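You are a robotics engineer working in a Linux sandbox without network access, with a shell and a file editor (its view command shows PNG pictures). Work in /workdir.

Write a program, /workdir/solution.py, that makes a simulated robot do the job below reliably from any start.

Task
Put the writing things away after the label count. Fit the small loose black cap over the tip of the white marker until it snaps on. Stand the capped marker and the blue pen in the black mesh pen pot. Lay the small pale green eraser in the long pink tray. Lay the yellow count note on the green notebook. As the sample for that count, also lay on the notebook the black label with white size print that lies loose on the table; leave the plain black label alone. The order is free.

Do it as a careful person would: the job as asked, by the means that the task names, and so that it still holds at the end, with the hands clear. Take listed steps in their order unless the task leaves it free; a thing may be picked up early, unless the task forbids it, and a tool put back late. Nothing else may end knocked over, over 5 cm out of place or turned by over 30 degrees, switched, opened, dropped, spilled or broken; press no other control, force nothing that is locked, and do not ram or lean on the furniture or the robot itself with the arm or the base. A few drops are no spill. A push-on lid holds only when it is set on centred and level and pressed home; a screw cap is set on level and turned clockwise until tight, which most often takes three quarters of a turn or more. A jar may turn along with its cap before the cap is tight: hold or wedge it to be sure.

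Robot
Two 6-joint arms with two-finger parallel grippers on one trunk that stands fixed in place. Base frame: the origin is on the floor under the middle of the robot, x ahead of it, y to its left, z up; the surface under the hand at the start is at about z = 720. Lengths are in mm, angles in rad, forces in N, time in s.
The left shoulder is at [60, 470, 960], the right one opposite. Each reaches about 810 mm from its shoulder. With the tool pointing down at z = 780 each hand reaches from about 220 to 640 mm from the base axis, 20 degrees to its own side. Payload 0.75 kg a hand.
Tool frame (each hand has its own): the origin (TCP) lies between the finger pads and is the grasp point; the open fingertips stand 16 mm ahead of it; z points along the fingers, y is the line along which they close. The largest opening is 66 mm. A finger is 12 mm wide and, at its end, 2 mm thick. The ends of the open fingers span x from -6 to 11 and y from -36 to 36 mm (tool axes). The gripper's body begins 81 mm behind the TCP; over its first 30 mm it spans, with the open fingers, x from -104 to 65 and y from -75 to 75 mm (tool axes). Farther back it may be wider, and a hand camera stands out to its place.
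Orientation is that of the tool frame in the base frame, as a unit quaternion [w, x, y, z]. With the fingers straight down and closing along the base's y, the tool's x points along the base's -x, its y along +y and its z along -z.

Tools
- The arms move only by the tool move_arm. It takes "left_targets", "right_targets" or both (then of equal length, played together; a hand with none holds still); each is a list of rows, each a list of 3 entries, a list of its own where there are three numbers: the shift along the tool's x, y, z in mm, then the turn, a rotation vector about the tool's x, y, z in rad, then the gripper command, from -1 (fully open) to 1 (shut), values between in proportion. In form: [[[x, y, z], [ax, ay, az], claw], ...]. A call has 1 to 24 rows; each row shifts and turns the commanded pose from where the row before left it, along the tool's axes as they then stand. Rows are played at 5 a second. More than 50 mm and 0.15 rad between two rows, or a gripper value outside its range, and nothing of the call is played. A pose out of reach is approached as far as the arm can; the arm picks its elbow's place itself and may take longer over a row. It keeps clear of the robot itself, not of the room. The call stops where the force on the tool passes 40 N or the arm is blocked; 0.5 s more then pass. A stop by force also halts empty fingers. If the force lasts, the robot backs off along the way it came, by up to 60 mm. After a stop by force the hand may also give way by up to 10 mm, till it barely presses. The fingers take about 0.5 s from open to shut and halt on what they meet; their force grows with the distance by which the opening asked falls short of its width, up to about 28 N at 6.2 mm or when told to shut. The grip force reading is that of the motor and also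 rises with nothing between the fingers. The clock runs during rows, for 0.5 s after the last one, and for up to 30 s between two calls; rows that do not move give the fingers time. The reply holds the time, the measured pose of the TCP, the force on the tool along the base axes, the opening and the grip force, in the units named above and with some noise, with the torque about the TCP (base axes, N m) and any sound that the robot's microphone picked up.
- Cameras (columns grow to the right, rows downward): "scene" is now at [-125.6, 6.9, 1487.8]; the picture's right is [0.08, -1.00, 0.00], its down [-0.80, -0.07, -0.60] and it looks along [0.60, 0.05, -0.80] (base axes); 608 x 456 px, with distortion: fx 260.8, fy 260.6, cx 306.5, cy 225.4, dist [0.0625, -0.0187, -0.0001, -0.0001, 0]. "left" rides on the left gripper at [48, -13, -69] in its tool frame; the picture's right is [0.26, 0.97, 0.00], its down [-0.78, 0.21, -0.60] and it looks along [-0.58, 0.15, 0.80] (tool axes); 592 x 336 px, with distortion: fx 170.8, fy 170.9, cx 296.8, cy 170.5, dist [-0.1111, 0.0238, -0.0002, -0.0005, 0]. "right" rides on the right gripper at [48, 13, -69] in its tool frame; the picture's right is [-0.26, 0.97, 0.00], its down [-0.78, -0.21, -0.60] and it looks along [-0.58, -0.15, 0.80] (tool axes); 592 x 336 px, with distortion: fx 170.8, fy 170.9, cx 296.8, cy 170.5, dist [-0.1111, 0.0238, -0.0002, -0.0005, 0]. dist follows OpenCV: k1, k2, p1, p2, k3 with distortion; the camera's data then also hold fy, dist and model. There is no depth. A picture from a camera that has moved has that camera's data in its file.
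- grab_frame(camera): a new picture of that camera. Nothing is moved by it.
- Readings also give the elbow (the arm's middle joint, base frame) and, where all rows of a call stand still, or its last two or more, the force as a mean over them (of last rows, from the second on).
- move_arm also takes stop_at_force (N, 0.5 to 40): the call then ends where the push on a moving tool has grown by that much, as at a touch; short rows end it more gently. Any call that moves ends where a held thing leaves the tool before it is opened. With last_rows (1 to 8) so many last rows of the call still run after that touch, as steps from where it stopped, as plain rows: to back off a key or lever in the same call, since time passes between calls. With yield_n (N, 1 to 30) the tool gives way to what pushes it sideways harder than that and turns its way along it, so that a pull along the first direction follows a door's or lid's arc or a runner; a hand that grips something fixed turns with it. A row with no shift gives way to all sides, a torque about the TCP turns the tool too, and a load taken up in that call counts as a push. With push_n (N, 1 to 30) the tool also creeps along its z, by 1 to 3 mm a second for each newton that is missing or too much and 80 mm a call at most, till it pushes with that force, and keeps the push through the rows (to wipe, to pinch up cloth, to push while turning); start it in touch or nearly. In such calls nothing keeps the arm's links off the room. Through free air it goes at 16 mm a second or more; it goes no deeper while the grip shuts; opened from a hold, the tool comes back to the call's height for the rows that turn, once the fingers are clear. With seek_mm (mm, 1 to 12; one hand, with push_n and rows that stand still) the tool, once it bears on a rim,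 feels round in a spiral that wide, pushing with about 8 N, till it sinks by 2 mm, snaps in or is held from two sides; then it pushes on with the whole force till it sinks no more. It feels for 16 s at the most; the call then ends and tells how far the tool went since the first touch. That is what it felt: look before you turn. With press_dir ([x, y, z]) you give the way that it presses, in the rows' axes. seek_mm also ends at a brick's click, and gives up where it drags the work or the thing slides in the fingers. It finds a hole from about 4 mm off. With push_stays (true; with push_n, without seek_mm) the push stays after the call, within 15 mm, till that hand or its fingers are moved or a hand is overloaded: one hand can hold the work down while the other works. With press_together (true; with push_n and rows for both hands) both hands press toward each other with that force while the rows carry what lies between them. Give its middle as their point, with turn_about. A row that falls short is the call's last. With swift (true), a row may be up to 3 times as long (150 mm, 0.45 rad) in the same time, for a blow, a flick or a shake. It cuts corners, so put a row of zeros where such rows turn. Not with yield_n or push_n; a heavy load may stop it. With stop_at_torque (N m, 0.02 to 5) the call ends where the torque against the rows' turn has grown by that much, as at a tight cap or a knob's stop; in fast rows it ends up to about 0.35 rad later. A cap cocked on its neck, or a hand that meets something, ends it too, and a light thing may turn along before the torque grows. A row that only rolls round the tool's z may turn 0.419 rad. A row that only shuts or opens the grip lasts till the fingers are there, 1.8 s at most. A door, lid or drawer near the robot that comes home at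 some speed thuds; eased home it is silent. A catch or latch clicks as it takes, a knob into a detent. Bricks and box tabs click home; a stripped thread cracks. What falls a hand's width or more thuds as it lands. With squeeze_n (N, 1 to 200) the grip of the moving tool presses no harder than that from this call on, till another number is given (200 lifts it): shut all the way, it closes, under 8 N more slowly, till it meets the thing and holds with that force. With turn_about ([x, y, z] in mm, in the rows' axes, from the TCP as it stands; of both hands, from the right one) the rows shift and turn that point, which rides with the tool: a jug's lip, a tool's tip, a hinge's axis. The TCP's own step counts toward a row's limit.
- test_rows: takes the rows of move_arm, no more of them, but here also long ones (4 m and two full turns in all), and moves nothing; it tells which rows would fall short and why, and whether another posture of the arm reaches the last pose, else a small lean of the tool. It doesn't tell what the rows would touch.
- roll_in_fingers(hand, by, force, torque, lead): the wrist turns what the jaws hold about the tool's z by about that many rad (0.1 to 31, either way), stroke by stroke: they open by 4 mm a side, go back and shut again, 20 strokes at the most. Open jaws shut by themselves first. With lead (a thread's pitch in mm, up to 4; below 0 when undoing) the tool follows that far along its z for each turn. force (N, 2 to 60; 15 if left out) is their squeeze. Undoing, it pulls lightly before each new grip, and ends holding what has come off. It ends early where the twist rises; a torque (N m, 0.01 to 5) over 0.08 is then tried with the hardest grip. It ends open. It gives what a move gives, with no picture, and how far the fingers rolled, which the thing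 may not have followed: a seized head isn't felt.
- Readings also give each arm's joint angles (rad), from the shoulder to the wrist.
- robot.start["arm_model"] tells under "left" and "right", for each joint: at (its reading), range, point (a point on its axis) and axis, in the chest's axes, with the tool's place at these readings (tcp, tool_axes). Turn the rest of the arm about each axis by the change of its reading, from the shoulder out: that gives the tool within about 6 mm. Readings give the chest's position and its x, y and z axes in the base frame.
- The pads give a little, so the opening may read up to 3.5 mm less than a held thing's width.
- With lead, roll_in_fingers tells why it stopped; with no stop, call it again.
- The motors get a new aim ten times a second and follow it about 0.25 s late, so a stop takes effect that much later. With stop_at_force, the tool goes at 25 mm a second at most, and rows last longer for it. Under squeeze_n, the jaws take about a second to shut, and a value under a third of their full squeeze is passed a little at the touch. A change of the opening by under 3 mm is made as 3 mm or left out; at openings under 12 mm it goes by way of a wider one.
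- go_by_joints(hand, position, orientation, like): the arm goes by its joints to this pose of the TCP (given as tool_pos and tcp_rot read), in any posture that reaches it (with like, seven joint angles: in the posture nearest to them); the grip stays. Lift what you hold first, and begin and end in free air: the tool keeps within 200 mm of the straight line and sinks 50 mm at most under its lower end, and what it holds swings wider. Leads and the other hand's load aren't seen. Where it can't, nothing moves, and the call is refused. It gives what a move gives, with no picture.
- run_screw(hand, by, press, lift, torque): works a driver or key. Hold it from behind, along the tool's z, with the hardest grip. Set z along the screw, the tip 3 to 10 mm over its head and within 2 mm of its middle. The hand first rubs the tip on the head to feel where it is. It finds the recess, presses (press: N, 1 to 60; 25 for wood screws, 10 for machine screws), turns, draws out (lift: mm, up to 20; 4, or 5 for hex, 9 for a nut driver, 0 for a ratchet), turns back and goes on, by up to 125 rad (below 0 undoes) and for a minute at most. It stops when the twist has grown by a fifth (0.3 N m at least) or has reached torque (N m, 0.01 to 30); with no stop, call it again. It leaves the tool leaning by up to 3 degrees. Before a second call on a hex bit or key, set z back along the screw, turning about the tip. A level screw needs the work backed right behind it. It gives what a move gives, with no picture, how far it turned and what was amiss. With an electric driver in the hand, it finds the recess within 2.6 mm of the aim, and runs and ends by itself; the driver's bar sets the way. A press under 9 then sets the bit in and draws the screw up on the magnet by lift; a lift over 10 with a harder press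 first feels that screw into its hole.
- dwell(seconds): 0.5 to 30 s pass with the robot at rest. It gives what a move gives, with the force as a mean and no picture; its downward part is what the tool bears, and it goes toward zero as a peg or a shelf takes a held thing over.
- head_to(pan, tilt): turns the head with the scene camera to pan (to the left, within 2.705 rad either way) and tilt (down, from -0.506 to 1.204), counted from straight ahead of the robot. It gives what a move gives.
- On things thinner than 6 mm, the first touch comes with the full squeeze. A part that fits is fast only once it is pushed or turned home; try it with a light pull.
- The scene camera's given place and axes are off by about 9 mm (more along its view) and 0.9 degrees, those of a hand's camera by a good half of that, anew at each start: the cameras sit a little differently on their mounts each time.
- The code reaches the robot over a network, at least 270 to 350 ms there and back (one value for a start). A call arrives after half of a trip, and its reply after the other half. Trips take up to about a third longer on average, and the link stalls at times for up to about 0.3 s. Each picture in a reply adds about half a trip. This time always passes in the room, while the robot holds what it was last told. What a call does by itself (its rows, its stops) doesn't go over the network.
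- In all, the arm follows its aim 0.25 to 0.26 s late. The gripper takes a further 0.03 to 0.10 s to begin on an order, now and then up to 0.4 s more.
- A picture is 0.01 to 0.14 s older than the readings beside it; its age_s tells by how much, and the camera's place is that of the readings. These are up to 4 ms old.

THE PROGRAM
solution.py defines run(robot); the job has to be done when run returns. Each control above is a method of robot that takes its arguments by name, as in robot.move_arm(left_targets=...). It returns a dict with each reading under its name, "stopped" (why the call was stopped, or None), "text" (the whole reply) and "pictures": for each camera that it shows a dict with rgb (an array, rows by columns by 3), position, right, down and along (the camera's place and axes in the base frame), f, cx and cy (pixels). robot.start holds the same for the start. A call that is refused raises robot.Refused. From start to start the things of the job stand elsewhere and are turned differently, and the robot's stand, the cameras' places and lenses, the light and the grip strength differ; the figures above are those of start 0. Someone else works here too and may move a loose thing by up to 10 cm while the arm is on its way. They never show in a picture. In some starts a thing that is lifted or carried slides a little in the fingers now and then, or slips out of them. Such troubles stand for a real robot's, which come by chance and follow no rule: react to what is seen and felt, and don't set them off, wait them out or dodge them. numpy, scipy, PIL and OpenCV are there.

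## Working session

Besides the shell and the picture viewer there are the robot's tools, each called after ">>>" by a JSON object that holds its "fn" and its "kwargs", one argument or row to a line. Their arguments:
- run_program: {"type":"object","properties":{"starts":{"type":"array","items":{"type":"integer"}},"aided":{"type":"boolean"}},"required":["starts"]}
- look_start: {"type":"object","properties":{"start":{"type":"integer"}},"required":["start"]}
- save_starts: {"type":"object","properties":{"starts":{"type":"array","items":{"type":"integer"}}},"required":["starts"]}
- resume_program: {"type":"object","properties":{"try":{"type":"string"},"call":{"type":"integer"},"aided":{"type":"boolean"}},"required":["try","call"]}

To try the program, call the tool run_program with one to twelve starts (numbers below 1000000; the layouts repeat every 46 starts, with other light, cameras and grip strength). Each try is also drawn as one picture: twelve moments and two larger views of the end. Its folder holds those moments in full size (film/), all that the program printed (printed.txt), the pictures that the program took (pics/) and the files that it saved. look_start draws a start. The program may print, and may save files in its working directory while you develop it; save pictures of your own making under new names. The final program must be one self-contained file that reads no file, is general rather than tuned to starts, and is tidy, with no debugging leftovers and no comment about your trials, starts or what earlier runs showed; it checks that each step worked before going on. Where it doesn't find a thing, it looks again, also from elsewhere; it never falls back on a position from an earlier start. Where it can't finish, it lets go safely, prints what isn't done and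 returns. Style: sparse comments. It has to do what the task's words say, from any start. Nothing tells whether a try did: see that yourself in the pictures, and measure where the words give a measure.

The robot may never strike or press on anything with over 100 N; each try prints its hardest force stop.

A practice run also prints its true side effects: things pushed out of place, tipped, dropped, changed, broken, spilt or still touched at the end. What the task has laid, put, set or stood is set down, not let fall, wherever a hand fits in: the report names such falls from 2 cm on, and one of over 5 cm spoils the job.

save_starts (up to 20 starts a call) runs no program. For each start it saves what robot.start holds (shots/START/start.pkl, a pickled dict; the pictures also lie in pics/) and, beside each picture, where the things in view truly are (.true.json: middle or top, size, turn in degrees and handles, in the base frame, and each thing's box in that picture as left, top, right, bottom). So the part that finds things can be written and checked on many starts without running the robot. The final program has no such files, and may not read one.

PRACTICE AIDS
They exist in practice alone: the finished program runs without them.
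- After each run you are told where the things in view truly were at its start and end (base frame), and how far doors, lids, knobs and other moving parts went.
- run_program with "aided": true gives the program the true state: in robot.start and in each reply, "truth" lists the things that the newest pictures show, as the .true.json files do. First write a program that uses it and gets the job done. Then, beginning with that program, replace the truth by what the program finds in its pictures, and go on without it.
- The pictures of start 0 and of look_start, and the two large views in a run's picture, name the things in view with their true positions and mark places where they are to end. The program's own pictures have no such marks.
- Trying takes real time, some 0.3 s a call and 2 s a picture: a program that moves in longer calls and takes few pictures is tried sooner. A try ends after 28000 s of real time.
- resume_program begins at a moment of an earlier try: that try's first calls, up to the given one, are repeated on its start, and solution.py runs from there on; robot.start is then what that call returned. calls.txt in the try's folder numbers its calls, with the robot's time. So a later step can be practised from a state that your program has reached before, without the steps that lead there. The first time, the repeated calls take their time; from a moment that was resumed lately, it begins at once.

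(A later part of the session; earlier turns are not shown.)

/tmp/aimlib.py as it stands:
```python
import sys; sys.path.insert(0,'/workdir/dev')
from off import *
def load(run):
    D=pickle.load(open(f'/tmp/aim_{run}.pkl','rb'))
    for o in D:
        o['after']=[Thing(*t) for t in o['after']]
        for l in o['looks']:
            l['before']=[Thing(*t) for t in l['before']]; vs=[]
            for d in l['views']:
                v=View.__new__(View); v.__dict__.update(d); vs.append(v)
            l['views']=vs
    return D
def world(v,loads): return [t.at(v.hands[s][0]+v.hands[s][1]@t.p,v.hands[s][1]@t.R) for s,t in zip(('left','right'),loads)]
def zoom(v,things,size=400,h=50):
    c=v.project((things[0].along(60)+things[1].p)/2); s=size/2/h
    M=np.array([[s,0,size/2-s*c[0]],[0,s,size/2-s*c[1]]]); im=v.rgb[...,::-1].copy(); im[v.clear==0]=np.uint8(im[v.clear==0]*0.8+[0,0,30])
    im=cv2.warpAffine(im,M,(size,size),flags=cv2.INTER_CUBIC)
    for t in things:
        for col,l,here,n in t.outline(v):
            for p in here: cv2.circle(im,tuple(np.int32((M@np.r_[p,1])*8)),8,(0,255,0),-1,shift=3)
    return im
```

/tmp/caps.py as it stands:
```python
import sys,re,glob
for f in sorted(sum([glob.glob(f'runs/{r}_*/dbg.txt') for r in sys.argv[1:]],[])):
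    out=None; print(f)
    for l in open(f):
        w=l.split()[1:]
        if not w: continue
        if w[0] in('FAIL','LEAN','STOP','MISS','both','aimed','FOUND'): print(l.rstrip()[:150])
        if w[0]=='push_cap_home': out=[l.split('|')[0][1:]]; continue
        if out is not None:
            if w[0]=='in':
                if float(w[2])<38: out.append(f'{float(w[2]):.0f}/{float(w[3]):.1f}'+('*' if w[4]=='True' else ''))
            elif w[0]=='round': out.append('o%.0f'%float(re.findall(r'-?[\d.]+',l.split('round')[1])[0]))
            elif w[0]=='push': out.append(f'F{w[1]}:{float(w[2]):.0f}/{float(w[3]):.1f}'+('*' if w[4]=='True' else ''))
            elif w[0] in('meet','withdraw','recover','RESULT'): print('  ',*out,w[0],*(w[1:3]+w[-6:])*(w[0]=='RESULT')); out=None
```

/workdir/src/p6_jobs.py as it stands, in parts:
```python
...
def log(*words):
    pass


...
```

>>> {"fn": "run_program", "kwargs": {
  "starts": [0,1,4,9,11,16],
  "aided": true
}}

```text
start 0: the program ran to its end; ended at 386 s after 162 calls; force stops 0; side effects: marker is still touched; marker/cap is still touched; picture: runs/029_start0/film.png
truly, at the start (base frame, mm): marker pen middle [464.0, -51.0, 727.0], turned -90.0 degrees; pen pot top [447.0, -298.0, 724.0], turned 97.0 degrees; pen middle [323.0, 41.0, 725.0], turned -172.0 degrees; eraser middle [372.0, -435.0, 723.0], turned 3.0 degrees; pen tray top [531.0, -348.0, 724.0], turned 89.0 degrees; count note middle [500.0, -40.0, 720.0], its own corners [[471.0, -27.0, 721.0], [486.0, -68.0, 720.0], [529.0, -53.0, 721.0], [515.0, -12.0, 721.0]], 100% lying open; notebook middle [412.0, 297.0, 726.0], turned 27.0 degrees; lone size label middle [460.0, -150.0, 721.0], its own corners [[446.0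, -148.0, 721.0], [451.0, -161.0, 721.0], [474.0, -152.0, 721.0], [469.0, -139.0, 721.0]], 100% lying open; pen pot middle [447.0, -298.0, 769.0], turned 97.0 degrees; marker cap middle [339.0, -180.0, 736.0], turned -90.0 degrees; long pink tray middle [531.0, -348.0, 725.0], turned 89.0 degrees; xxxl size label middle [592.0, 82.0, 728.0], its own corners [[598.0, 94.0, 730.0], [586.0, 93.0, 725.0], [585.0, 70.0, 726.0], [598.0, 70.0, 733.0]], 100% lying open; tape tag middle [583.0, -140.0, 721.0], turned -72.0 degrees; square number 8 tub middle [650.0, 106.0, 756.0], turned -90.0 degrees; filled mailing bag middle [620.0, -513.0, 765.0]
truly, at the end (base frame, mm): marker pen middle [393.0, 73.0, 843.0], turned 170.0 degrees; pen middle [323.0, 41.0, 725.0], turned -172.0 degrees; eraser middle [372.0, -435.0, 723.0], turned 3.0 degrees; count note middle [500.0, -40.0, 721.0], its own corners [[471.0, -27.0, 722.0], [486.0, -68.0, 722.0], [529.0, -53.0, 720.0], [515.0, -12.0, 720.0]], 100% lying open; notebook middle [412.0, 297.0, 726.0], turned 27.0 degrees; lone size label middle [460.0, -150.0, 721.0], its own corners [[446.0, -148.0, 721.0], [451.0, -161.0, 721.0], [474.0, -152.0, 721.0], [469.0, -139.0, 721.0]], 100% lying open; marker cap middle [346.0, -38.0, 877.0], turned 16.0 degrees; xxxl size label middle [592.0, 82.0, 728.0], its own corners [[598.0, 94.0, 730.0], [586.0, 93.0, 725.0], [585.0, 70.0, 726.0], [598.0, 70.0, 733.0]], 100% lying open; xxxl size label middle [598.0, 74.0, 729.0], its own corners [[594.0, 87.0, 727.0], [607.0, 85.0, 731.0], [603.0, 61.0, 731.0], [590.0, 63.0, 728.0]], 100% lying open; xxxl size label middle [605.0, 136.0, 730.0], its own corners [[609.0, 122.0, 731.0], [618.0, 132.0, 733.0], [602.0, 149.0, 728.0], [592.0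, 139.0, 728.0]], 100% lying open; xxxl size label middle [619.0, 57.0, 730.0], its own corners [[630.0, 66.0, 730.0], [632.0, 53.0, 730.0], [609.0, 48.0, 729.0], [606.0, 62.0, 731.0]], 100% lying open; xxxl size label middle [641.0, 56.0, 730.0], its own corners [[646.0, 69.0, 732.0], [654.0, 58.0, 731.0], [635.0, 44.0, 727.0], [627.0, 55.0, 729.0]], 100% lying open; pen pot middle [447.0, -298.0, 769.0], turned 97.0 degrees; square number 8 tub middle [650.0, 106.0, 756.0], turned -90.0 degrees; xxxl size label middle [657.0, 57.0, 732.0], its own corners [[662.0, 70.0, 735.0], [671.0, 59.0, 733.0], [652.0, 45.0, 730.0], [643.0, 56.0, 731.0]], 100% lying open; xxxl size label middle [655.0, 96.0, 730.0], its own corners [[647.0, 85.0, 729.0], [642.0, 98.0, 728.0], [664.0, 107.0, 731.0], [669.0, 94.0, 733.0]], 100% lying open

start 1: the program ran to its end; ended at 364 s after 164 calls; force stops 0; side effects: marker is still touched; marker/cap is still touched; picture: runs/029_start1/film.png
truly, at the start (base frame, mm): marker pen middle [414.0, -1.0, 727.0], turned -90.0 degrees; pen middle [254.0, -47.0, 725.0], turned -36.0 degrees; eraser middle [288.0, -375.0, 723.0], turned -33.0 degrees; pen tray top [470.0, -281.0, 724.0], turned 84.0 degrees; count note middle [450.0, 10.0, 720.0], its own corners [[421.0, 23.0, 721.0], [436.0, -18.0, 720.0], [479.0, -3.0, 721.0], [465.0, 38.0, 721.0]], 100% lying open; notebook middle [293.0, 278.0, 726.0], turned -131.0 degrees; lone size label middle [410.0, -100.0, 721.0], its own corners [[396.0, -98.0, 721.0], [401.0, -111.0, 721.0], [424.0, -102.0, 721.0], [419.0, -89.0, 721.0]], 100% lying open; long pink tray middle [470.0, -281.0, 725.0], turned 84.0 degrees; xxxl size label middle [542.0, 132.0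, 728.0], its own corners [[548.0, 144.0, 730.0], [536.0, 144.0, 725.0], [535.0, 120.0, 726.0], [548.0, 120.0, 733.0]], 100% lying open; xxxl size label middle [548.0, 124.0, 729.0], its own corners [[544.0, 137.0, 727.0], [557.0, 135.0, 731.0], [553.0, 111.0, 731.0], [540.0, 113.0, 728.0]], 100% lying open; xxxl size label middle [556.0, 115.0, 727.0], its own corners [[565.0, 126.0, 728.0], [552.0, 128.0, 726.0], [547.0, 105.0, 726.0], [560.0, 102.0, 727.0]], 100% lying open; xxxl size label middle [550.0, 164.0, 729.0], its own corners [[559.0, 174.0, 730.0], [545.0, 177.0, 729.0], [541.0, 153.0, 728.0], [554.0, 151.0, 730.0]], 100% lying open; xxxl size label middle [569.0, 107.0, 730.0], its own corners [[580.0, 117.0, 730.0], [582.0, 103.0, 730.0], [559.0, 98.0, 729.0], [556.0, 112.0, 731.0]], 100% lying open; xxxl size label middle [561.0, 157.0, 732.0], its own corners [[548.0, 155.0, 733.0], [557.0, 144.0, 734.0], [575.0, 160.0, 730.0], [565.0, 171.0, 731.0]], 100% lying open; xxxl size label middle [571.0, 125.0, 730.0], its own corners [[580.0, 136.0, 729.0], [585.0, 123.0, 729.0], [563.0, 115.0, 732.0], [558.0, 128.0, 731.0]], 100% lying open; filled mailing bag middle [570.0, -463.0, 765.0]
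truly, at the end (base frame, mm): marker pen middle [359.0, 87.0, 886.0], turned 159.0 degrees; pen middle [295.0, -94.0, 725.0], turned -35.0 degrees; pen tray top [470.0, -281.0, 724.0], turned 84.0 degrees; count note middle [451.0, 8.0, 721.0], its own corners [[421.0, 20.0, 722.0], [438.0, -21.0, 722.0], [481.0, -3.0, 720.0], [464.0, 37.0, 720.0]], 100% lying open; notebook middle [293.0, 278.0, 726.0], turned -131.0 degrees; lone size label middle [410.0, -100.0, 721.0], its own corners [[396.0, -98.0, 721.0], [401.0, -111.0, 721.0], [424.0, -102.0, 721.0], [419.0, -89.0, 721.0]], 100% lying open; marker cap middle [359.0, 11.0, 930.0], turned 5.0 degrees; xxxl size label middle [550.0, 183.0, 726.0], its own corners [[562.0, 175.0, 726.0], [549.0, 169.0, 728.0], [539.0, 190.0, 725.0], [552.0, 196.0, 726.0]], 100% lying open; xxxl size label middle [547.0, 193.0, 727.0], its own corners [[553.0, 206.0, 725.0], [539.0, 204.0, 725.0], [542.0, 180.0, 727.0], [556.0, 182.0, 728.0]], 100% lying open; pen pot middle [291.0, -198.0, 769.0], turned 174.0 degrees; square number 8 tub middle [599.0, 157.0, 756.0], turned -90.0 degrees; long pink tray middle [470.0, -281.0, 725.0], turned 84.0 degrees; clear plastic bag middle [704.0, -1.0, 752.0]; number 6 tub middle [729.0, 154.0, 753.0], turned -90.0 degrees; number 7 tub middle [678.0, -134.0, 742.0], turned -101.0 degrees

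start 4: the program ran to its end; ended at 200 s after 96 calls; force stops 0; side effects: marker is still touched; picture: runs/029_start4/film.png
truly, at the start (base frame, mm): marker pen middle [364.0, -1.0, 727.0], turned -90.0 degrees; pen pot top [331.0, -185.0, 724.0], turned -98.0 degrees; pen middle [225.0, -52.0, 725.0], turned -180.0 degrees; eraser middle [233.0, -240.0, 723.0], turned 125.0 degrees; pen tray top [415.0, -316.0, 724.0], turned 89.0 degrees; count note middle [400.0, 10.0, 720.0], its own corners [[371.0, 23.0, 721.0], [386.0, -18.0, 720.0], [429.0, -3.0, 721.0], [415.0, 38.0, 721.0]], 100% lying open; notebook middle [261.0, 254.0, 726.0], turned -80.0 degrees; lone size label middle [360.0, -100.0, 721.0], its own corners [[346.0, -98.0, 721.0], [351.0, -111.0, 721.0], [374.0, -102.0, 721.0], [369.0, -89.0, 721.0]], 100% lying open; pen pot middle [331.0, -185.0, 769.0], turned -98.0 degrees; xxxl size label middle [492.0, 132.0, 728.0], its own corners [[498.0, 144.0, 730.0], [486.0, 143.0, 725.0], [485.0, 120.0, 726.0], [498.0, 120.0, 733.0]], 100% lying open; long pink tray middle [415.0, -316.0, 725.0], turned 89.0 degrees; xxxl size label middle [498.0, 124.0, 729.0], its own corners [[494.0, 137.0, 727.0], [507.0, 135.0, 731.0], [503.0, 111.0, 731.0], [490.0, 113.0, 728.0]], 100% lying open; marker cap middle [239.0, -130.0, 736.0], turned -90.0 degrees; xxxl size label middle [500.0, 164.0, 729.0], its own corners [[509.0, 174.0, 730.0], [495.0, 177.0, 729.0], [491.0, 153.0, 728.0], [504.0, 151.0, 730.0]], 100% lying open; xxxl size label middle [511.0, 157.0, 732.0], its own corners [[498.0, 155.0, 733.0], [507.0, 144.0, 734.0], [525.0, 160.0, 730.0], [515.0, 171.0, 731.0]], 100% lying open; xxxl size label middle [519.0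, 107.0, 730.0], its own corners [[530.0, 116.0, 730.0], [532.0, 103.0, 730.0], [509.0, 98.0, 729.0], [506.0, 112.0, 731.0]], 100% lying open
truly, at the end (base frame, mm): marker pen middle [242.0, 471.0, 968.0], turned 94.0 degrees; pen pot top [331.0, -185.0, 724.0], turned -98.0 degrees; pen middle [225.0, -52.0, 725.0], turned -180.0 degrees; eraser middle [233.0, -240.0, 723.0], turned 125.0 degrees; pen tray top [415.0, -316.0, 724.0], turned 89.0 degrees; count note middle [400.0, 11.0, 721.0], its own corners [[371.0, 24.0, 722.0], [386.0, -17.0, 722.0], [429.0, -2.0, 720.0], [415.0, 39.0, 720.0]], 100% lying open; notebook middle [261.0, 254.0, 726.0], turned -80.0 degrees; lone size label middle [360.0, -100.0, 721.0], its own corners [[346.0, -98.0, 721.0], [351.0, -111.0, 721.0], [374.0, -102.0, 721.0], [369.0, -89.0, 721.0]], 100% lying open; marker cap middle [299.0, -282.0, 727.0], turned -102.0 degrees; count slip middle [350.0, -650.0, 720.0], its own corners [[338.0, -642.0, 721.0], [344.0, -663.0, 721.0], [361.0, -659.0, 721.0], [356.0, -637.0, 721.0]], 100% lying open; long pink tray middle [415.0, -316.0, 725.0], turned 89.0 degrees; filled mailing bag middle [520.0, -463.0, 765.0]; pen pot middle [331.0, -185.0, 769.0], turned -98.0 degrees; sack of cloth offcuts middle [621.0, -424.0, 770.0], turned -90.0 degrees

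start 9: the program ran to its end; ended at 291 s after 145 calls; force stops 0; side effects: marker is still touched; marker/cap is still touched; picture: runs/029_start9/film.png
truly, at the start (base frame, mm): marker pen middle [414.0, 49.0, 727.0], turned -90.0 degrees; pen pot top [340.0, -219.0, 724.0], turned 81.0 degrees; pen middle [371.0, 0.0, 725.0], turned 166.0 degrees; eraser middle [291.0, -114.0, 723.0], turned -132.0 degrees; pen tray top [475.0, -235.0, 724.0], turned -90.0 degrees; count note middle [450.0, 60.0, 720.0], its own corners [[421.0, 73.0, 721.0], [436.0, 32.0, 720.0], [479.0, 47.0, 721.0], [465.0, 88.0, 721.0]], 100% lying open; notebook middle [289.0, 330.0, 726.0], turned -113.0 degrees; lone size label middle [410.0, -50.0, 721.0], its own corners [[396.0, -48.0, 721.0], [401.0, -61.0, 721.0], [424.0, -52.0, 721.0], [419.0, -39.0, 721.0]], 100% lying open; pen pot middle [340.0, -219.0, 769.0], turned 81.0 degrees; marker cap middle [289.0, -80.0, 736.0], turned -90.0 degrees; xxxl size label middle [542.0, 182.0, 728.0], its own corners [[548.0, 194.0, 730.0], [536.0, 193.0, 725.0], [535.0, 170.0, 726.0], [548.0, 170.0, 733.0]], 100% lying open; xxxl size label middle [555.0, 236.0, 730.0], its own corners [[559.0, 222.0, 731.0], [568.0, 232.0, 733.0], [552.0, 249.0, 728.0], [542.0, 239.0, 728.0]], 100% lying open; xxxl size label middle [569.0, 157.0, 730.0], its own corners [[580.0, 166.0, 730.0], [582.0, 153.0, 730.0], [559.0, 148.0, 729.0], [556.0, 162.0, 731.0]], 100% lying open; square number 8 tub middle [600.0, 206.0, 756.0], turned -90.0 degrees; xxxl size label middle [581.0, 184.0, 730.0], its own corners [[581.0, 198.0, 729.0], [593.0, 191.0, 728.0], [580.0, 170.0, 731.0], [568.0, 178.0, 732.0]], 100% lying open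; xxxl size label middle [585.0, 236.0, 731.0], its own corners [[571.0, 237.0, 731.0], [579.0, 249.0, 732.0], [599.0, 235.0, 731.0], [591.0, 224.0, 730.0]], 100% lying open
truly, at the end (base frame, mm): marker pen middle [313.0, 90.0, 846.0], turned 156.0 degrees; pen middle [371.0, 0.0, 725.0], turned 166.0 degrees; pen tray top [475.0, -235.0, 724.0], turned -90.0 degrees; count note middle [450.0, 60.0, 721.0], its own corners [[421.0, 74.0, 722.0], [435.0, 32.0, 722.0], [479.0, 47.0, 720.0], [465.0, 89.0, 720.0]], 100% lying open; notebook middle [289.0, 330.0, 726.0], turned -113.0 degrees; lone size label middle [410.0, -50.0, 721.0], its own corners [[396.0, -48.0, 721.0], [401.0, -61.0, 721.0], [424.0, -52.0, 721.0], [419.0, -39.0, 721.0]], 100% lying open; marker cap middle [305.0, -34.0, 870.0], turned 145.0 degrees; pen pot middle [340.0, -219.0, 769.0], turned 81.0 degrees; xxxl size label middle [542.0, 182.0, 728.0], its own corners [[548.0, 194.0, 730.0], [536.0, 193.0, 725.0], [535.0, 170.0, 726.0], [548.0, 170.0, 733.0]], 100% lying open; tape tag middle [533.0, -40.0, 721.0], turned -72.0 degrees; xxxl size label middle [548.0, 174.0, 729.0], its own corners [[544.0, 187.0, 727.0], [557.0, 185.0, 731.0], [553.0, 161.0, 731.0], [540.0, 163.0, 728.0]], 100% lying open; xxxl size label middle [556.0, 165.0, 727.0], its own corners [[565.0, 175.0, 728.0], [552.0, 178.0, 726.0], [547.0, 155.0, 726.0], [560.0, 152.0, 727.0]], 100% lying open; xxxl size label middle [569.0, 157.0, 730.0], its own corners [[580.0, 166.0, 730.0], [582.0, 153.0, 730.0], [559.0, 148.0, 729.0], [556.0, 162.0, 731.0]], 100% lying open; xxxl size label middle [571.0, 175.0, 730.0], its own corners [[580.0, 186.0, 729.0], [585.0, 173.0, 729.0], [563.0, 164.0, 732.0], [558.0, 178.0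, 731.0]], 100% lying open; xxxl size label middle [567.0, 194.0, 729.0], its own corners [[574.0, 183.0, 728.0], [580.0, 195.0, 728.0], [559.0, 205.0, 730.0], [553.0, 193.0, 731.0]], 100% lying open; long pink tray middle [475.0, -235.0, 725.0], turned -90.0 degrees

start 11: the program ran to its end; ended at 331 s after 162 calls; force stops 1, the hardest at 40 N; side effects: marker is still touched; marker/cap is still touched; picture: runs/029_start11/film.png
truly, at the start (base frame, mm): marker pen middle [464.0, -51.0, 727.0], turned -90.0 degrees; pen pot top [289.0, -277.0, 724.0], turned 14.0 degrees; pen middle [368.0, -130.0, 725.0], turned -7.0 degrees; eraser middle [279.0, -431.0, 723.0], turned -145.0 degrees; pen tray top [526.0, -335.0, 724.0], turned -90.0 degrees; count note middle [500.0, -40.0, 720.0], its own corners [[471.0, -27.0, 721.0], [486.0, -68.0, 720.0], [529.0, -53.0, 721.0], [515.0, -12.0, 721.0]], 100% lying open; notebook middle [425.0, 212.0, 726.0], turned 10.0 degrees; lone size label middle [460.0, -150.0, 721.0], its own corners [[446.0, -148.0, 721.0], [451.0, -161.0, 721.0], [474.0, -152.0, 721.0], [469.0, -139.0, 721.0]], 100% lying open; pen pot middle [289.0, -277.0, 769.0], turned 14.0 degrees; long pink tray middle [526.0, -335.0, 725.0], turned -90.0 degrees; marker cap middle [339.0, -180.0, 736.0], turned -90.0 degrees; filled mailing bag middle [620.0, -513.0, 765.0]; tape tag middle [583.0, -140.0, 721.0], turned -72.0 degrees; xxxl size label middle [592.0, 82.0, 728.0], its own corners [[598.0, 94.0, 730.0], [586.0, 94.0, 725.0], [585.0, 70.0, 726.0], [598.0, 70.0, 733.0]], 100% lying open; xxxl size label middle [598.0, 74.0, 729.0], its own corners [[594.0, 87.0, 727.0], [607.0, 85.0, 731.0], [603.0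, 61.0, 731.0], [590.0, 63.0, 728.0]], 100% lying open; xxxl size label middle [606.0, 65.0, 727.0], its own corners [[615.0, 76.0, 728.0], [602.0, 78.0, 726.0], [597.0, 55.0, 726.0], [610.0, 52.0, 727.0]], 100% lying open
truly, at the end (base frame, mm): marker pen middle [369.0, 83.0, 845.0], turned 167.0 degrees; pen middle [368.0, -130.0, 725.0], turned -7.0 degrees; eraser middle [279.0, -431.0, 723.0], turned -145.0 degrees; pen tray top [526.0, -335.0, 724.0], turned -90.0 degrees; count note middle [500.0, -40.0, 721.0], its own corners [[471.0, -27.0, 722.0], [486.0, -68.0, 722.0], [529.0, -53.0, 720.0], [514.0, -12.0, 720.0]], 100% lying open; notebook middle [425.0, 212.0, 726.0], turned 10.0 degrees; lone size label middle [460.0, -150.0, 721.0], its own corners [[446.0, -148.0, 721.0], [451.0, -161.0, 721.0], [474.0, -152.0, 721.0], [469.0, -139.0, 721.0]], 100% lying open; marker cap middle [366.0, 27.0, 855.0], turned 134.0 degrees; xxxl size label middle [597.0, 143.0, 727.0], its own corners [[603.0, 156.0, 725.0], [589.0, 154.0, 725.0], [592.0, 130.0, 727.0], [606.0, 132.0, 728.0]], 100% lying open; square number 8 tub middle [649.0, 107.0, 756.0], turned -90.0 degrees; tape tag middle [583.0, -140.0, 721.0], turned -72.0 degrees; pen pot middle [289.0, -277.0, 769.0], turned 14.0 degrees; long pink tray middle [526.0, -335.0, 725.0], turned -90.0 degrees; clear plastic bag middle [754.0, -51.0, 752.0]; number 6 tub middle [779.0, 104.0, 753.0], turned -90.0 degrees; number 7 tub middle [728.0, -184.0, 742.0], turned -101.0 degrees

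start 16: the program ran to its end; ended at 296 s after 142 calls; force stops 0; side effects: marker is still touched; marker/cap is still touched; picture: runs/029_start16/film.png
truly, at the start (base frame, mm): marker pen middle [414.0, -51.0, 727.0], turned -90.0 degrees; pen pot top [382.0, -324.0, 724.0], turned -95.0 degrees; pen middle [247.0, -59.0, 725.0], turned 179.0 degrees; eraser middle [349.0, -405.0, 723.0], turned 104.0 degrees; pen tray top [475.0, -335.0, 724.0], turned -90.0 degrees; count note middle [450.0, -40.0, 720.0], its own corners [[421.0, -27.0, 721.0], [436.0, -68.0, 720.0], [479.0, -53.0, 721.0], [465.0, -12.0, 721.0]], 100% lying open; notebook middle [353.0, 130.0, 726.0], turned -13.0 degrees; lone size label middle [410.0, -150.0, 721.0], its own corners [[396.0, -148.0, 721.0], [401.0, -161.0, 721.0], [424.0, -152.0, 721.0], [419.0, -139.0, 721.0]], 100% lying open; pen pot middle [382.0, -324.0, 769.0], turned -95.0 degrees; marker cap middle [289.0, -180.0, 736.0], turned -90.0 degrees; long pink tray middle [475.0, -335.0, 725.0], turned -90.0 degrees; tape tag middle [533.0, -140.0, 721.0], turned -72.0 degrees; filled mailing bag middle [570.0, -513.0, 765.0]; xxxl size label middle [542.0, 82.0, 728.0], its own corners [[548.0, 94.0, 730.0], [536.0, 93.0, 725.0], [535.0, 70.0, 726.0], [548.0, 70.0, 733.0]], 100% lying open; square number 8 tub middle [600.0, 106.0, 756.0], turned -90.0 degrees
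truly, at the end (base frame, mm): marker pen middle [321.0, 67.0, 856.0], turned 163.0 degrees; pen middle [247.0, -59.0, 725.0], turned 179.0 degrees; pen tray top [475.0, -335.0, 724.0], turned -90.0 degrees; count note middle [449.0, -39.0, 721.0], its own corners [[420.0, -28.0, 722.0], [437.0, -69.0, 722.0], [479.0, -51.0, 720.0], [462.0, -10.0, 720.0]], 100% lying open; notebook middle [353.0, 130.0, 726.0], turned -13.0 degrees; marker cap middle [324.0, -55.0, 887.0], turned 31.0 degrees; xxxl size label middle [542.0, 82.0, 728.0], its own corners [[548.0, 94.0, 730.0], [536.0, 93.0, 725.0], [535.0, 70.0, 726.0], [548.0, 70.0, 733.0]], 100% lying open; xxxl size label middle [548.0, 74.0, 729.0], its own corners [[544.0, 87.0, 727.0], [557.0, 85.0, 731.0], [553.0, 61.0, 731.0], [540.0, 63.0, 728.0]], 100% lying open; xxxl size label middle [550.0, 114.0, 729.0], its own corners [[559.0, 124.0, 730.0], [545.0, 127.0, 729.0], [541.0, 103.0, 728.0], [554.0, 101.0, 730.0]], 100% lying open; xxxl size label middle [561.0, 107.0, 732.0], its own corners [[548.0, 105.0, 733.0], [557.0, 94.0, 734.0], [575.0, 110.0, 730.0], [565.0, 121.0, 731.0]], 100% lying open; xxxl size label middle [547.0, 143.0, 727.0], its own corners [[553.0, 156.0, 725.0], [539.0, 154.0, 725.0], [542.0, 130.0, 727.0], [556.0, 132.0, 728.0]], 100% lying open; xxxl size label middle [555.0, 136.0, 730.0], its own corners [[559.0, 122.0, 731.0], [568.0, 132.0, 733.0], [552.0, 149.0, 728.0], [542.0, 139.0, 728.0]], 100% lying open; xxxl size label middle [569.0, 57.0, 730.0], its own corners [[580.0, 66.0, 730.0], [582.0, 53.0, 730.0], [559.0, 48.0, 729.0], [556.0, 62.0, 731.0]], 100% lying open; xxxl size label middle [566.0, 94.0, 729.0], its own corners [[574.0, 83.0, 728.0], [580.0, 95.0, 728.0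], [559.0, 105.0, 730.0], [553.0, 93.0, 731.0]], 100% lying open; xxxl size label middle [581.0, 84.0, 730.0], its own corners [[581.0, 98.0, 729.0], [593.0, 91.0, 728.0], [580.0, 70.0, 731.0], [568.0, 78.0, 732.0]], 100% lying open; xxxl size label middle [575.0, 121.0, 729.0], its own corners [[578.0, 134.0, 730.0], [565.0, 130.0, 731.0], [572.0, 107.0, 728.0], [585.0, 111.0, 727.0]], 100% lying open
```

```bash
cd /workdir; python3 /tmp/caps.py 029
```

```text
runs/029_start0/dbg.txt
[52|129] LEAN [ 0.3  0.  -1. ]
[62|0] both 0.83 [ 0.9 -2.7  1.3]
[62|0] aimed [-13.3  -0.2   3.1] [ 94.8  -1.6 -31.9] [ 1.1 -0.  -2.2] [ 36.7   0.  -93. ]
[64|0] MISS [ 0.9  1.5 -1.3]
   64 35/0.0 33/0.4 30/0.4 27/0.8 26/0.7 26/0.9 RESULT plain False |111.3| vt 38 tilts 39 40
[88|0] FOUND cap [ 310.7 -192.3  727. ] yaw 64 up 0 m 0.61 true [308.0, -190.0, 727.0]
[97|231] LEAN [-0.9  0.  -0.5]
[132|0] both 0.84 [-0.2 -1.4 -2.2]
[132|0] aimed [-16.1   2.    4.8] [ 93.1  -0.6 -36.5] [ 0.7 -0.  -0.5] [-89.8   0.  -44. ]
[134|0] MISS [ 0.6  1.9 -1.5]
   134 36/1.3 34/0.5 30/0.6 28/0.6 25/0.5 21/0.5 19/1.3 15/1.2 12/1.6 10/1.6 6/1.3 4/1.2 2/1.3 F4:1/1.6 F7:0/1.2* RESULT cross True |56.1| vt 74 tilts 75 73
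runs/029_start1/dbg.txt
[39|97] LEAN [ 0.3 -0.  -1. ]
[51|0] both 0.81 [ 0.9 -1.5 -2.3]
[51|0] aimed [-19.4  -0.7  -6.2] [95.8 -0.6 28.6] [-1.7 -0.   2. ] [ 30.2  -0.  -95.3]
[53|0] MISS [ 2.1  1.7 -1. ]
   53 35/0.3 32/0.8 29/0.2 26/0.2 23/0.4 21/0.2 18/0.5 15/0.3 11/0.9 8/1.2 5/1.3 2/1.4 F4:2/1.4 F7:1/1.9* RESULT plain True |56.7| vt 41 tilts 43 42
[91|0] FOUND cap [341.4 -28.2 727. ] yaw 100 up 0 m 0.63 true [336.0, -24.0, 726.0]
[104|234] LEAN [-1.  -0.  -0.2]
[116|0] both 0.9 [ 1.  -1.3 -2.5]
[116|0] aimed [-18.6  -2.3  -5.2] [97.7 -0.5 21.5] [ 0.7 -0.  -3. ] [-96.9   0.  -24.7]
[118|0] MISS [0.5 1.7 1.1]
   118 36/1.9 36/0.8 32/0.8 30/0.8 27/1.1 26/0.5 26/1.2 RESULT cross False |111.5| vt 74 tilts 72 106
[152|336] LEAN [-0.9 -0.  -0.3]
[164|0] both 0.84 [-1.  -0.4 -2.1]
[164|0] aimed [-19.9  -0.9  -4.6] [98.4 -0.2 17.7] [ 0.7 -0.  -1.7] [-90.3   0.  -42.9]
[164|0] FAIL the right hand can't reach
runs/029_start11/dbg.txt
[51|127] LEAN [-0.  0. -1.]
[62|0] both 0.86 [ 1.1  0.2 -2.2]
[62|0] aimed [-20.3  -0.9  -0.7] [100.   -0.6  -2.3] [-2.2  0.   4.5] [  6.3  -0.  -99.8]
[64|0] MISS [-0.   4.4  1. ]
   64 35/1.3 34/0.8 32/0.5 29/0.3 26/0.6 22/0.3 19/1.1 17/0.7 15/0.5 12/0.5 9/0.7 6/0.8 3/1.3 3/1.2 3/1.4 F4:2/1.7* RESULT plain True |56.6| vt 44 tilts 45 43
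[107|0] FOUND cap [ 403.7 -233.7  727. ] yaw 68 up 0 m 0.45 true [388.0, -238.0, 726.0]
[122|259] LEAN [-0.9  0.  -0.5]
[134|0] both 0.76 [-0.8 -1.8  0.3]
[134|0] aimed [-17.    1.   -2.9] [99.8 -0.6  5.9] [ 3.5 -0.  -1.5] [-92.5  -0.  -38.1]
[136|0] MISS [ 1.2 -0.2  2. ]
[162|331] FAIL the right arm stopped: stopped in row 4 (left hand): the force on the tool passed its limit at 40 N (the readings are from after the st
runs/029_start16/dbg.txt
[36|90] LEAN [ 0.3 -0.  -1. ]
[47|0] both 0.72 [-0.8 -1.3  0.2]
[47|0] aimed [-18.2   0.5  -5.7] [96.8  0.7 24.9] [-0.3  0.   2.4] [ 29.6   0.  -95.5]
[49|0] MISS [ 2.1 -0.2  0.2]
   49 36/1.8 36/1.4 36/0.1 34/1.7 33/1.6 33/2.0 33/0.5 32/1.1 31/1.1 28/2.2 24/1.3 22/1.2 19/0.4 16/1.9 14/2.1 11/1.8 9/1.8 6/1.6 3/1.1 F4:1/0.9 F7:1/0.8 F10:-0/0.8* RESULT plain True |56.1| vt 40 tilts 40 39
[93|0] FOUND cap [ 319.9 -171.6  727. ] yaw 114 up 0 m 0.68 true [328.0, -168.0, 726.0]
[104|223] LEAN [-0.9 -0.  -0.5]
[117|0] both 0.87 [ 2.1 -0.2 -2.1]
[117|0] aimed [-18.8  -3.   -7.6] [93.7  0.8 34.8] [ 0.8 -0.  -0.3] [-86.8   0.  -49.6]
[119|0] MISS [1.1 2.  1.2]
   119 34/8.3 29/4.1 22/0.8 19/0.7 16/0.8 13/0.8 10/0.4 6/0.3 4/0.5 2/0.2 F4:1/0.5 F7:0/0.6 F10:-1/0.8 F13:-1/1.2 F16:-1/2.1* RESULT cross True |55.7| vt 81 tilts 79 82
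runs/029_start4/dbg.txt
[35|89] LEAN [ 0.1 -0.  -1. ]
[47|0] both 0.81 [ 1.1 -1.1 -2.6]
[47|0] aimed [-20.4  -1.1  -3.8] [98.9 -0.6 14.9] [-0.4 -0.   1.7] [ 14.6   0.  -98.9]
[49|0] MISS [ 0.3  1.5 -2.6]
   49 37/1.0 37/1.6 37/0.5 34/1.2 33/0.9 33/0.9 32/1.1 32/0.9 31/1.4 29/0.6 26/1.5 23/1.1 20/0.2 17/0.2 13/0.3 10/0.4 7/0.8 4/1.1 2/1.4 F4:1/1.4 F7:1/1.7* RESULT plain True |56.6| vt 45 tilts 45 43
[96|0] FOUND cap [ 299.2 -286.7  727. ] yaw 169 up 0 m 0.72 true [299.0, -282.0, 727.0]
[96|0] FAIL no room or reach for the right hand
runs/029_start9/dbg.txt
[36|88] LEAN [-0.4 -0.  -0.9]
[49|0] both 0.87 [ 1.2  0.3 -2. ]
[49|0] aimed [-18.9  -1.1  -0.6] [100.    0.1  -1.8] [ 0.2 -0.   4. ] [-37.1   0.  -92.9]
[51|0] MISS [ 0.5  1.  -2.6]
   51 37/2.9 35/0.8 32/0.2 30/0.3 26/0.6 22/0.2 20/1.0 19/2.7 16/2.1 13/1.2 10/0.5 6/0.4 4/0.8 2/1.0 F4:1/1.1* RESULT plain True |55.9| vt 44 tilts 44 44
[89|0] FOUND cap [ 370.1 -126.2  727. ] yaw 142 up 0 m 0.50 true [374.0, -130.0, 726.0]
[104|219] LEAN [-0.9  0.  -0.5]
[117|0] both 0.78 [ 3.7 -0.7 -1.7]
[117|0] aimed [-17.4  -3.6  -2.9] [100.   -0.    2.4] [ 2.6 -0.   0.4] [-90.1   0.  -43.5]
[119|0] MISS [0.5 1.4 0.8]
   119 34/1.4 34/1.3 34/0.5 31/0.4 29/1.3 26/0.3 23/0.7 20/0.8 16/1.0 13/0.9 9/1.4 6/1.4 4/1.8 2/1.7 F4:2/1.5 F7:1/1.7* RESULT cross True |57.1| vt 79 tilts 79 80
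```

```bash
cd /workdir; cat /tmp/captr.py; cat /tmp/cmp.py; for s in 0 1 4 9 11 16; do cp dev/005_start$s.cal runs/029_start$s/cal.pkl; done; sed -n '/^\[5[0-9]/,/^\[8[0-9]/p' runs/029_start0/dbg.txt | cut -c1-200 | head -60
```

```text
import sys; sys.path.insert(0,'/workdir/dev')
from off import *
run,a,b=sys.argv[1],int(sys.argv[2]),int(sys.argv[3])
r=Replay(run); d=Tidy(r); c=pickle.load(open(f'/workdir/runs/{run}/cal.pkl','rb'))
for x in d.arms: x.errors,x.mount=c[x.side]
for i,(n,kw,rep) in enumerate(r.log):
    if 'left_tool_pos' in rep:
        for x in d.arms: x.take(rep)
    if a<=i+1<=b and n!='grab_frame':
        T={t['name']:t for t in rep.get('truth') or [] if 'centre' in t}
        s=f'{i+1} {"".join(k[0] for k in kw if "targets" in k)} L{d.left.pose()[0]} R{d.right.pose()[0]} qR{np.round(d.right.q*1000).astype(int)} w{d.right.width}'
        if 'marker pen' in T and 'marker cap' in T:
            m,k=T['marker pen'],T['marker cap']; v=np.array(k['centre'])-m['centre']; ax=-d.right.pose()[1][:,2]
            s+=f' v{v} |{norm(v):.1f}| vt{np.degrees(np.arccos(v[2]/norm(v))):.0f} tilts {m["tilt"]} {k["tilt"]}'
        print(s,*[l for l in rep['text'].split('\n') if 'heard' in l])
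exec(open('/tmp/aimlib.py').read())
def cmp(run,k,n=16):
    D=load(run); r=Replay(run); d=Tidy(r); c=pickle.load(open(f'/workdir/runs/{run}/cal.pkl','rb'))
    for x,l in zip(d.arms,D[k]['after']): x.errors,x.mount=c[x.side]; x.load=l
    k0=D[k]['looks'][0]['k']
    for i,(nm,kw,rep) in enumerate(r.log):
        if 'left_tool_pos' in rep:
            for x in d.arms: x.take(rep)
        if k0-3<=i<k0+n and nm!='grab_frame':
            T={t['name']:t for t in rep.get('truth') or [] if 'centre' in t}
            if 'marker pen' not in T or 'marker cap' not in T: continue
            m,cp=d.left.held(),d.right.held(); tm,tc=T['marker pen'],T['marker cap']
            def ax(t,tilt): a=np.radians(tilt); return unit(level(t.axis))*np.sin(a)+Z*np.cos(a)
            F=frame(m.axis,Z)
            est=(cp.along(-16.5)-m.along(64.5))@F; tru=(np.array(tc['centre'])-16.5*ax(cp,tc['tilt'])-tm['centre']-64.5*ax(m,tm['tilt']))@F
            print(i+1,'est',est,'true-est',tru-est,'tilt est %.1f %.1f true %d %d'%(*np.degrees(np.arccos([m.axis[2],cp.axis[2]])),tm['tilt'],tc['tilt']),'cm',tm['centre']-m.p,'cc',tc['centre']-cp.p,(d.right.q*1000).astype(int))
if __name__=='__main__': cmp(sys.argv[1],int(sys.argv[2]))
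[52|129]  holding right True 12.5
[52|129] picked right p [ 343.3 -180.8  768.4] lean 16 w 12.5 g 27.7 F [-0.3 -0.9 -9.6]
[52|129] LEAN [ 0.3  0.  -1. ]
[52|129] meet
[55|0]  sight left 0.86 in hand [-15.9   0.5   1.2] [0.945, -0.018, -0.326] marker [371.4  62.7 807.9] yaw -89 up 54 m 0.00 true [370.0, 65.0, 807.0]
[62|0] holding left True 12.0
[62|0] holding right True 12.5
[62|0] both 0.83 [ 0.9 -2.7  1.3]
[62|0] aimed [-13.3  -0.2   3.1] [ 94.8  -1.6 -31.9] [ 1.1 -0.  -2.2] [ 36.7   0.  -93. ]
[64|0] MISS [ 0.9  1.5 -1.3]
[64|0] push_cap_home
[64|0]  in 0 66.4 2.77 False
[65|158]  in 0 67.36 1.29 False
[66|160]  in 0 67.9 7.42 False
[67|161]  in 0 59.22 4.11 False
[68|162]  in 0 50.03 1.4 False
[69|164]  in 0 41.74 0.75 False
[70|165]  in 0 38.61 0.6 False
[71|166]  in 0 35.33 0.04 False
[72|168]  in 0 32.99 0.37 False
[73|169]  in 0 30.03 0.38 False
[74|170]  in 0 26.88 0.82 False
[75|172]  in 0 25.87 0.66 False
[76|173]  in 0 26.36 0.92 False
[78|177] RESULT plain False [56.   0.8 -1.4] v [  3. -68.  88.] |111.3| vt 38 tilts 39 40
[79|182] set_down right cap
[85|207] set right p [ 312.  -193.1  789.5] lean 47 w 32.4 g 0.2 F [14.1 14.9 -8.7]
```

```bash
cd /workdir; tail -45 runs/029_start11/dbg.txt | cut -c1-200; tail -12 runs/029_start1/dbg.txt | cut -c1-200; tail -12 runs/029_start4/dbg.txt | cut -c1-200
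```

```text
[107|0] LIES {'name': 'marker cap', 'centre': [388.0, -238.0, 726.0], 'size': [14.0, 16.0, 33.0], 'yaw': 171.0, 'tilt': 90, 'foot_top_z': [716.0, 736.0]}
[107|0] FOUND cap [ 403.7 -233.7  727. ] yaw 68 up 0 m 0.45 true [388.0, -238.0, 726.0]
[107|0] pick right cap
[109|0]  refind 18.3 cap [ 387.1 -238.8  727. ] yaw 75 up 0 m 0.72 true [388.0, -238.0, 726.0]
[111|0]  refind 2.66 cap [ 385.5 -239.1  727. ] yaw 81 up 0 m 0.68 true [388.0, -238.0, 726.0]
[119|254]  lowered right p [ 385.7 -237.9  723.8] lean 30 w 32.4 g 0.0 F [-1.9 -2.8  4. ] miss [ 0.2  1.2 -1.5]
[122|259]  holding right True 14.2
[122|259] picked right p [ 388.8 -236.6  756.4] lean 29 w 14.2 g 32.8 F [ 12.2  14.2 -10.1]
[122|259] LEAN [-0.9  0.  -0.5]
[122|259] meet
[125|0]  sight left 0.82 in hand [-18.5  -0.2  -5.8] [1.0, -0.016, 0.016] marker [368.3  82.8 844.6] yaw -91 up 12 m 0.00 true [369.0, 86.0, 843.0]
[134|0] holding left True 12.0
[134|0] holding right True 13.9
[134|0] both 0.76 [-0.8 -1.8  0.3]
[134|0] aimed [-17.    1.   -2.9] [99.8 -0.6  5.9] [ 3.5 -0.  -1.5] [-92.5  -0.  -38.1]
[136|0] MISS [ 1.2 -0.2  2. ]
[136|0] push_cap_home
[136|0]  in 0 67.24 4.53 False
[137|297]  in 0 64.89 4.68 False
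[138|298]  in 0 52.24 12.31 False
[139|299]  in 0 47.41 8.81 False
[140|300]  in 0 40.34 5.33 False
[141|302]  in 0 40.28 0.72 False
[142|303]  in 0 37.48 0.59 False
[143|304]  in 0 33.81 0.17 False
[144|306]  in 0 31.22 1.04 False
[145|307]  in 0 30.18 0.59 False
[146|308]  in 0 28.05 0.49 False
[147|310]  in 0 24.29 0.21 False
[148|311]  in 0 21.26 1.01 False
[149|312]  in 0 18.6 0.17 False
[150|313]  in 0 15.18 0.35 False
[151|315]  in 0 12.76 0.46 False
[152|316]  in 0 10.21 0.4 False
[153|317]  in 0 8.32 0.36 False
[154|318]  in 0 7.44 0.4 False
[155|320]  in 0 6.16 0.59 False
[156|321]  in 0 4.84 0.59 False
[157|322]  in 0 2.21 1.07 False
[158|324]  push 4 1.18 1.24 False
[159|326]  push 7 -0.07 1.01 False
[160|327]  push 10 -0.07 1.04 False
[161|329]  push 13 -0.11 1.05 False
[162|331]  !! push_cap_home Trouble the right arm stopped: stopped in row 4 (left hand): the force on the tool passed its limit at 40 N (the readings are from after the stop); the commanded pose is no
[162|331] FAIL the right arm stopped: stopped in row 4 (left hand): the force on the tool passed its limit at 40 N (the readings are from after the stop); the commanded pose is now the measured one
[149|331]  lowered right p [368.6 -50.4 724.1] lean 20 w 33.8 g 0.1 F [-0.4  0.9  2.6] miss [-0.3 -1.1 -0.5]
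[152|336]  holding right True 13.7
[152|336] picked right p [368.2 -50.7 753.2] lean 20 w 13.7 g 30.1 F [10.8 11.1 -8.1]
[152|336] LEAN [-0.9 -0.  -0.3]
[152|336] LIES {'name': 'marker cap', 'centre': [363.0, -48.0, 758.0], 'size': [14.0, 16.0, 33.0], 'yaw': 71.0, 'tilt': 90, 'foot_top_z': [747.0, 769.0]}
[152|336] meet
[156|0]  sight left 0.76 in hand [-18.6  -0.7 -11.4] [0.996, -0.022, 0.089] marker [370.8  85.  889.6] yaw -84 up 18 m 0.00 true [360.0, 88.0, 887.0]
[164|0] holding left True 11.9
[164|0] holding right True 13.7
[164|0] both 0.84 [-1.  -0.4 -2.1]
[164|0] aimed [-19.9  -0.9  -4.6] [98.4 -0.2 17.7] [ 0.7 -0.  -1.7] [-90.3   0.  -42.9]
[164|0] FAIL the right hand can't reach
[81|163] pulled 12.6 v [  2. -88.  88.] |124.5| vt 45 tilts 52 44
[83|170] set_down right cap
[92|192] set right p [ 299.8 -291.   793.9] lean 44 w 32.5 g 0.0 F [  9.4   4.2 -10. ]
[96|0] LIES {'name': 'marker cap', 'centre': [299.0, -282.0, 727.0], 'size': [14.0, 16.0, 33.0], 'yaw': -102.0, 'tilt': 90, 'foot_top_z': [717.0, 737.0]}
[96|0] FOUND cap [ 299.2 -286.7  727. ] yaw 169 up 0 m 0.72 true [299.0, -282.0, 727.0]
[96|0] pick right cap
[96|0]  !! pick Blocked no room or reach for the right hand
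[96|0] pick right cap
[96|0]  !! pick Blocked no room or reach for the right hand
[96|0] pick right cap
[96|0]  !! pick Blocked no room or reach for the right hand
[96|0] FAIL no room or reach for the right hand
```

```bash
cd /workdir; python3 /tmp/captr.py 029_start0 63 78 | cut -c1-220; python3 /tmp/captr.py 029_start11 150 163 | cut -c1-220; python3 - <<'E'
import pickle
D=pickle.load(open('/workdir/runs/029_start11/log.pkl','rb'))
for n,kw,rep in D['log'][-6:]:
    print(rep['left_force'],rep['right_force'],rep['stopped'])
print(D['log'][-1][2]['text'][:1500])
D=pickle.load(open('/workdir/runs/029_start0/log.pkl','rb'))
for n,kw,rep in D['log'][64:78]:
    print(rep['left_force'],rep['right_force'],rep['stopped'])
E
```

```text
63 r L[373.9  48.7 818.5] R[375.2 -14.6 902.2] qR[ 661  540 1609 1222  942  880] w12.5 v[  2. -75.  96.] |121.8| vt38 tilts 39 40
65 lr L[373.8  48.6 818.4] R[375.4 -12.1 905. ] qR[ 663  539 1608 1241  940  873] w12.5 v[  2. -73.  99.] |123.0| vt36 tilts 39 41
66 lr L[373.8  48.6 818.3] R[375.9  -7.6 908.9] qR[ 670  539 1600 1250  934  864] w12.5 v[  2. -68. 103.] |123.4| vt33 tilts 39 42
67 lr L[373.8  48.6 818.2] R[375.1  -4.9 900. ] qR[ 679  557 1588 1229  922  853] w12.5 v[  2. -65.  94.] |114.3| vt35 tilts 39 41
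68 lr L[373.8  48.5 818.1] R[374.1  -1.8 890.8] qR[ 688  576 1579 1222  909  845] w12.5 v[  1. -62.  84.] |104.4| vt36 tilts 39 40
69 lr L[373.8  48.5 817.9] R[375.2   1.7 883. ] qR[ 694  598 1566 1223  900  840] w12.5 v[  2. -59.  77.] |97.0| vt37 tilts 39 40
70 lr L[373.8  48.6 817.8] R[374.4   3.7 880.4] qR[ 698  604 1564 1229  895  834] w12.5 v[  1. -57.  74.] |93.4| vt38 tilts 39 40
71 lr L[373.8  48.6 817.7] R[374.7   6.  878. ] qR[ 702  614 1557 1232  891  834] w12.5 v[  1. -54.  72.] |90.0| vt37 tilts 39 40
72 lr L[373.8  48.6 817.6] R[374.7   7.1 875.8] qR[ 703  620 1553 1234  890  833] w12.5 v[  1. -53.  70.] |87.8| vt37 tilts 39 40
73 lr L[373.7  48.6 817.5] R[374.7   9.4 873.7] qR[ 707  629 1546 1237  887  831] w12.5 v[  1. -51.  68.] |85.0| vt37 tilts 39 40
74 lr L[373.7  48.6 817.4] R[374.4  11.6 871.3] qR[ 711  636 1541 1241  883  829] w12.5 v[  1. -49.  66.] |82.2| vt37 tilts 39 40
75 lr L[374.4  49.4 817.1] R[375.3  12.9 870. ] qR[ 711  642 1537 1246  880  824] w12.5 v[  1. -49.  65.] |81.4| vt37 tilts 39 40
76 lr L[375.2  50.3 816.6] R[376.2  13.6 870. ] qR[ 711  645 1534 1251  880  820] w12.5 v[  2. -49.  64.] |80.6| vt37 tilts 39 40
77 r L[374.7  49.8 816.5] R[377.    1.9 868.7] qR[ 685  646 1532 1220  932  841] w12.5 v[  3. -60.  64.] |87.8| vt43 tilts 39 39
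78 r L[374.4  49.6 816.5] R[376.9  -6.5 892.4] qR[ 668  588 1558 1213  959  857] w12.5 v[  3. -68.  88.] |111.3| vt38 tilts 39 40
150 lr L[360.8  57.5 847.2] R[360.3   3.3 857.4] qR[ 1282   593  1694 -1398   776 -2634] w13.9 v[ -2. -70.  14.] |71.4| vt79 tilts 78 79
151 lr L[360.9  57.5 847.2] R[360.4   5.7 857. ] qR[ 1283   599  1682 -1393   778 -2641] w13.9 v[ -2. -67.  13.] |68.3| vt79 tilts 78 79
152 lr L[361.1  57.7 847.1] R[360.7   8.4 856.4] qR[ 1285   608  1669 -1388   781 -2648] w13.9 v[ -3. -65.  13.] |66.4| vt79 tilts 78 79
153 lr L[362.   58.5 846.8] R[361.6  11.  855.6] qR[ 1286   618  1653 -1382   787 -2653] w13.9 v[ -2. -63.  13.] |64.4| vt78 tilts 79 79
154 lr L[362.5  59.  846.4] R[361.8  12.4 855.1] qR[ 1287   623  1645 -1379   789 -2656] w13.9 v[ -3. -62.  12.] |63.2| vt79 tilts 79 79
155 lr L[363.5  60.2 845.8] R[362.8  14.9 854.5] qR[ 1286   632  1627 -1363   792 -2672] w13.9 v[ -3. -61.  13.] |62.4| vt78 tilts 79 78
156 lr L[363.9  61.3 845.4] R[363.7  17.2 853.5] qR[ 1286   641  1613 -1354   794 -2683] w13.9 v[ -2. -60.  12.] |61.2| vt79 tilts 79 79
157 lr L[363.6  61.1 845.3] R[364.2  19.5 852.7] qR[ 1286   648  1601 -1349   795 -2688] w13.7 v[ -2. -57.  11.] |58.1| vt79 tilts 79 81
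158 lr L[363.7  61.7 845.3] R[364.4  21.  852.1] qR[ 1288   655  1590 -1344   800 -2691] w13.7 v[ -2. -56.  11.] |57.1| vt79 tilts 79 81
159 lr L[363.6  61.3 845.4] R[364.1  21.9 852. ] qR[ 1288   656  1586 -1339   799 -2700] w13.7 v[ -2. -55.  11.] |56.1| vt79 tilts 79 81
160 lr L[364.1  61.4 845.2] R[364.6  22.  851.7] qR[ 1286   657  1585 -1335   796 -2700] w13.7 v[ -3. -55.  10.] |56.0| vt80 tilts 79 81
161 lr L[365.4  61.4 844.8] R[366.   22.1 851.5] qR[ 1283   657  1585 -1339   791 -2700] w13.7 v[ -3. -55.  10.] |56.0| vt80 tilts 79 81
162 lr L[365.9  61.2 845.3] R[366.2  21.3 851.2] qR[ 1282   657  1586 -1337   792 -2702] w13.4 v[ -3. -56.  10.] |57.0| vt80 tilts 80 81 heard: snap
[-3.8, 6.6, -0.8] [-4.0, -21.3, 4.8] None
[-9.2, 15.5, -0.4] [-3.4, -19.4, 5.9] None
[-16.1, 24.6, -0.9] [-4.4, -27.5, 6.2] None
[-3.9, 18.7, -1.0] [-3.9, -24.3, 5.9] None
[0.8, 16.8, -0.1] [-1.1, -18.5, 4.9] None
[-5.8, 4.4, -0.4] [-2.8, -11.5, 1.1] stopped in row 4 (left hand): the force on the tool passed its limit at 40 N (the readings are from after the stop); the commanded pose is now the measured one
time: 330.6
left_tool_pos: [374.3, 70.6, 856.7]
left_tcp_rot: [0.255, 0.68, -0.675, -0.13]
left_force: [-5.8, 4.4, -0.4]
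left_wrist_torque: [-0.07, -0.27, 0.08]
left_grip_width: 12.0
left_grasp_force: 32.9
left_joint angles: [0.717, 0.867, 0.0, 0.991, 0.492, 1.6, 2.231]
left_elbow: [260.9, 294.1, 1108.8]
right_tool_pos: [350.6, 21.7, 861.4]
right_tcp_rot: [0.271, 0.548, 0.695, 0.379]
right_force: [-2.8, -11.5, 1.1]
right_wrist_torque: [0.17, 0.07, 0.37]
right_grip_width: 13.4
right_grasp_force: 32.9
right_joint angles: [1.283, 0.656, 0.0, 1.585, -1.337, 0.792, -2.702]
right_elbow: [126.0, -248.9, 1160.8]
left joints allow a turn about the tool's z of: [5.236, -0.698]
right joints allow a turn about the tool's z of: [5.76, -0.349]
chest position: [0.1, -0.3, 960.0]
chest axes: [[1.0, 0.0, 0.0], [0.0, 1.0, 0.0], [0.0, 0.0, 1.0]]
head pan, tilt: [-0.136, 0.991]
heard: snap
stops so far: 1, the hardest at 40 N
stopped in row 4 (left hand): the force on the tool passed its limit at 40 N (the readings are from after the stop); the commanded pose is now the measured one
[-1.5, 2.6, 2.6] [-6.4, -4.5, -2.4] None
[-2.4, 3.6, 2.7] [-11.1, -10.9, 1.4] None
[-2.2, 2.2, 2.9] [-11.0, -10.5, 3.1] None
[-2.4, 2.9, 2.1] [-11.5, -10.2, 3.7] None
[-1.3, 3.1, 2.3] [-11.2, -10.3, 3.1] None
[-1.9, 1.4, 2.7] [-10.6, -10.3, 3.3] None
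[-2.1, 2.2, 2.2] [-10.9, -11.4, 4.4] None
[-1.0, 1.4, 2.9] [-11.6, -10.8, 3.7] None
[-1.5, 1.6, 2.1] [-11.0, -11.1, 4.3] None
[-1.8, 1.5, 2.5] [-10.0, -9.8, 4.4] None
[-1.4, 2.3, 1.6] [-10.7, -12.7, 6.1] None
[-0.6, 3.4, 1.0] [-10.1, -13.7, 7.9] None
[-1.6, 2.1, 0.6] [8.5, 7.9, -4.6] None
[-1.8, 3.2, 1.6] [13.2, 13.0, -7.2] None
```

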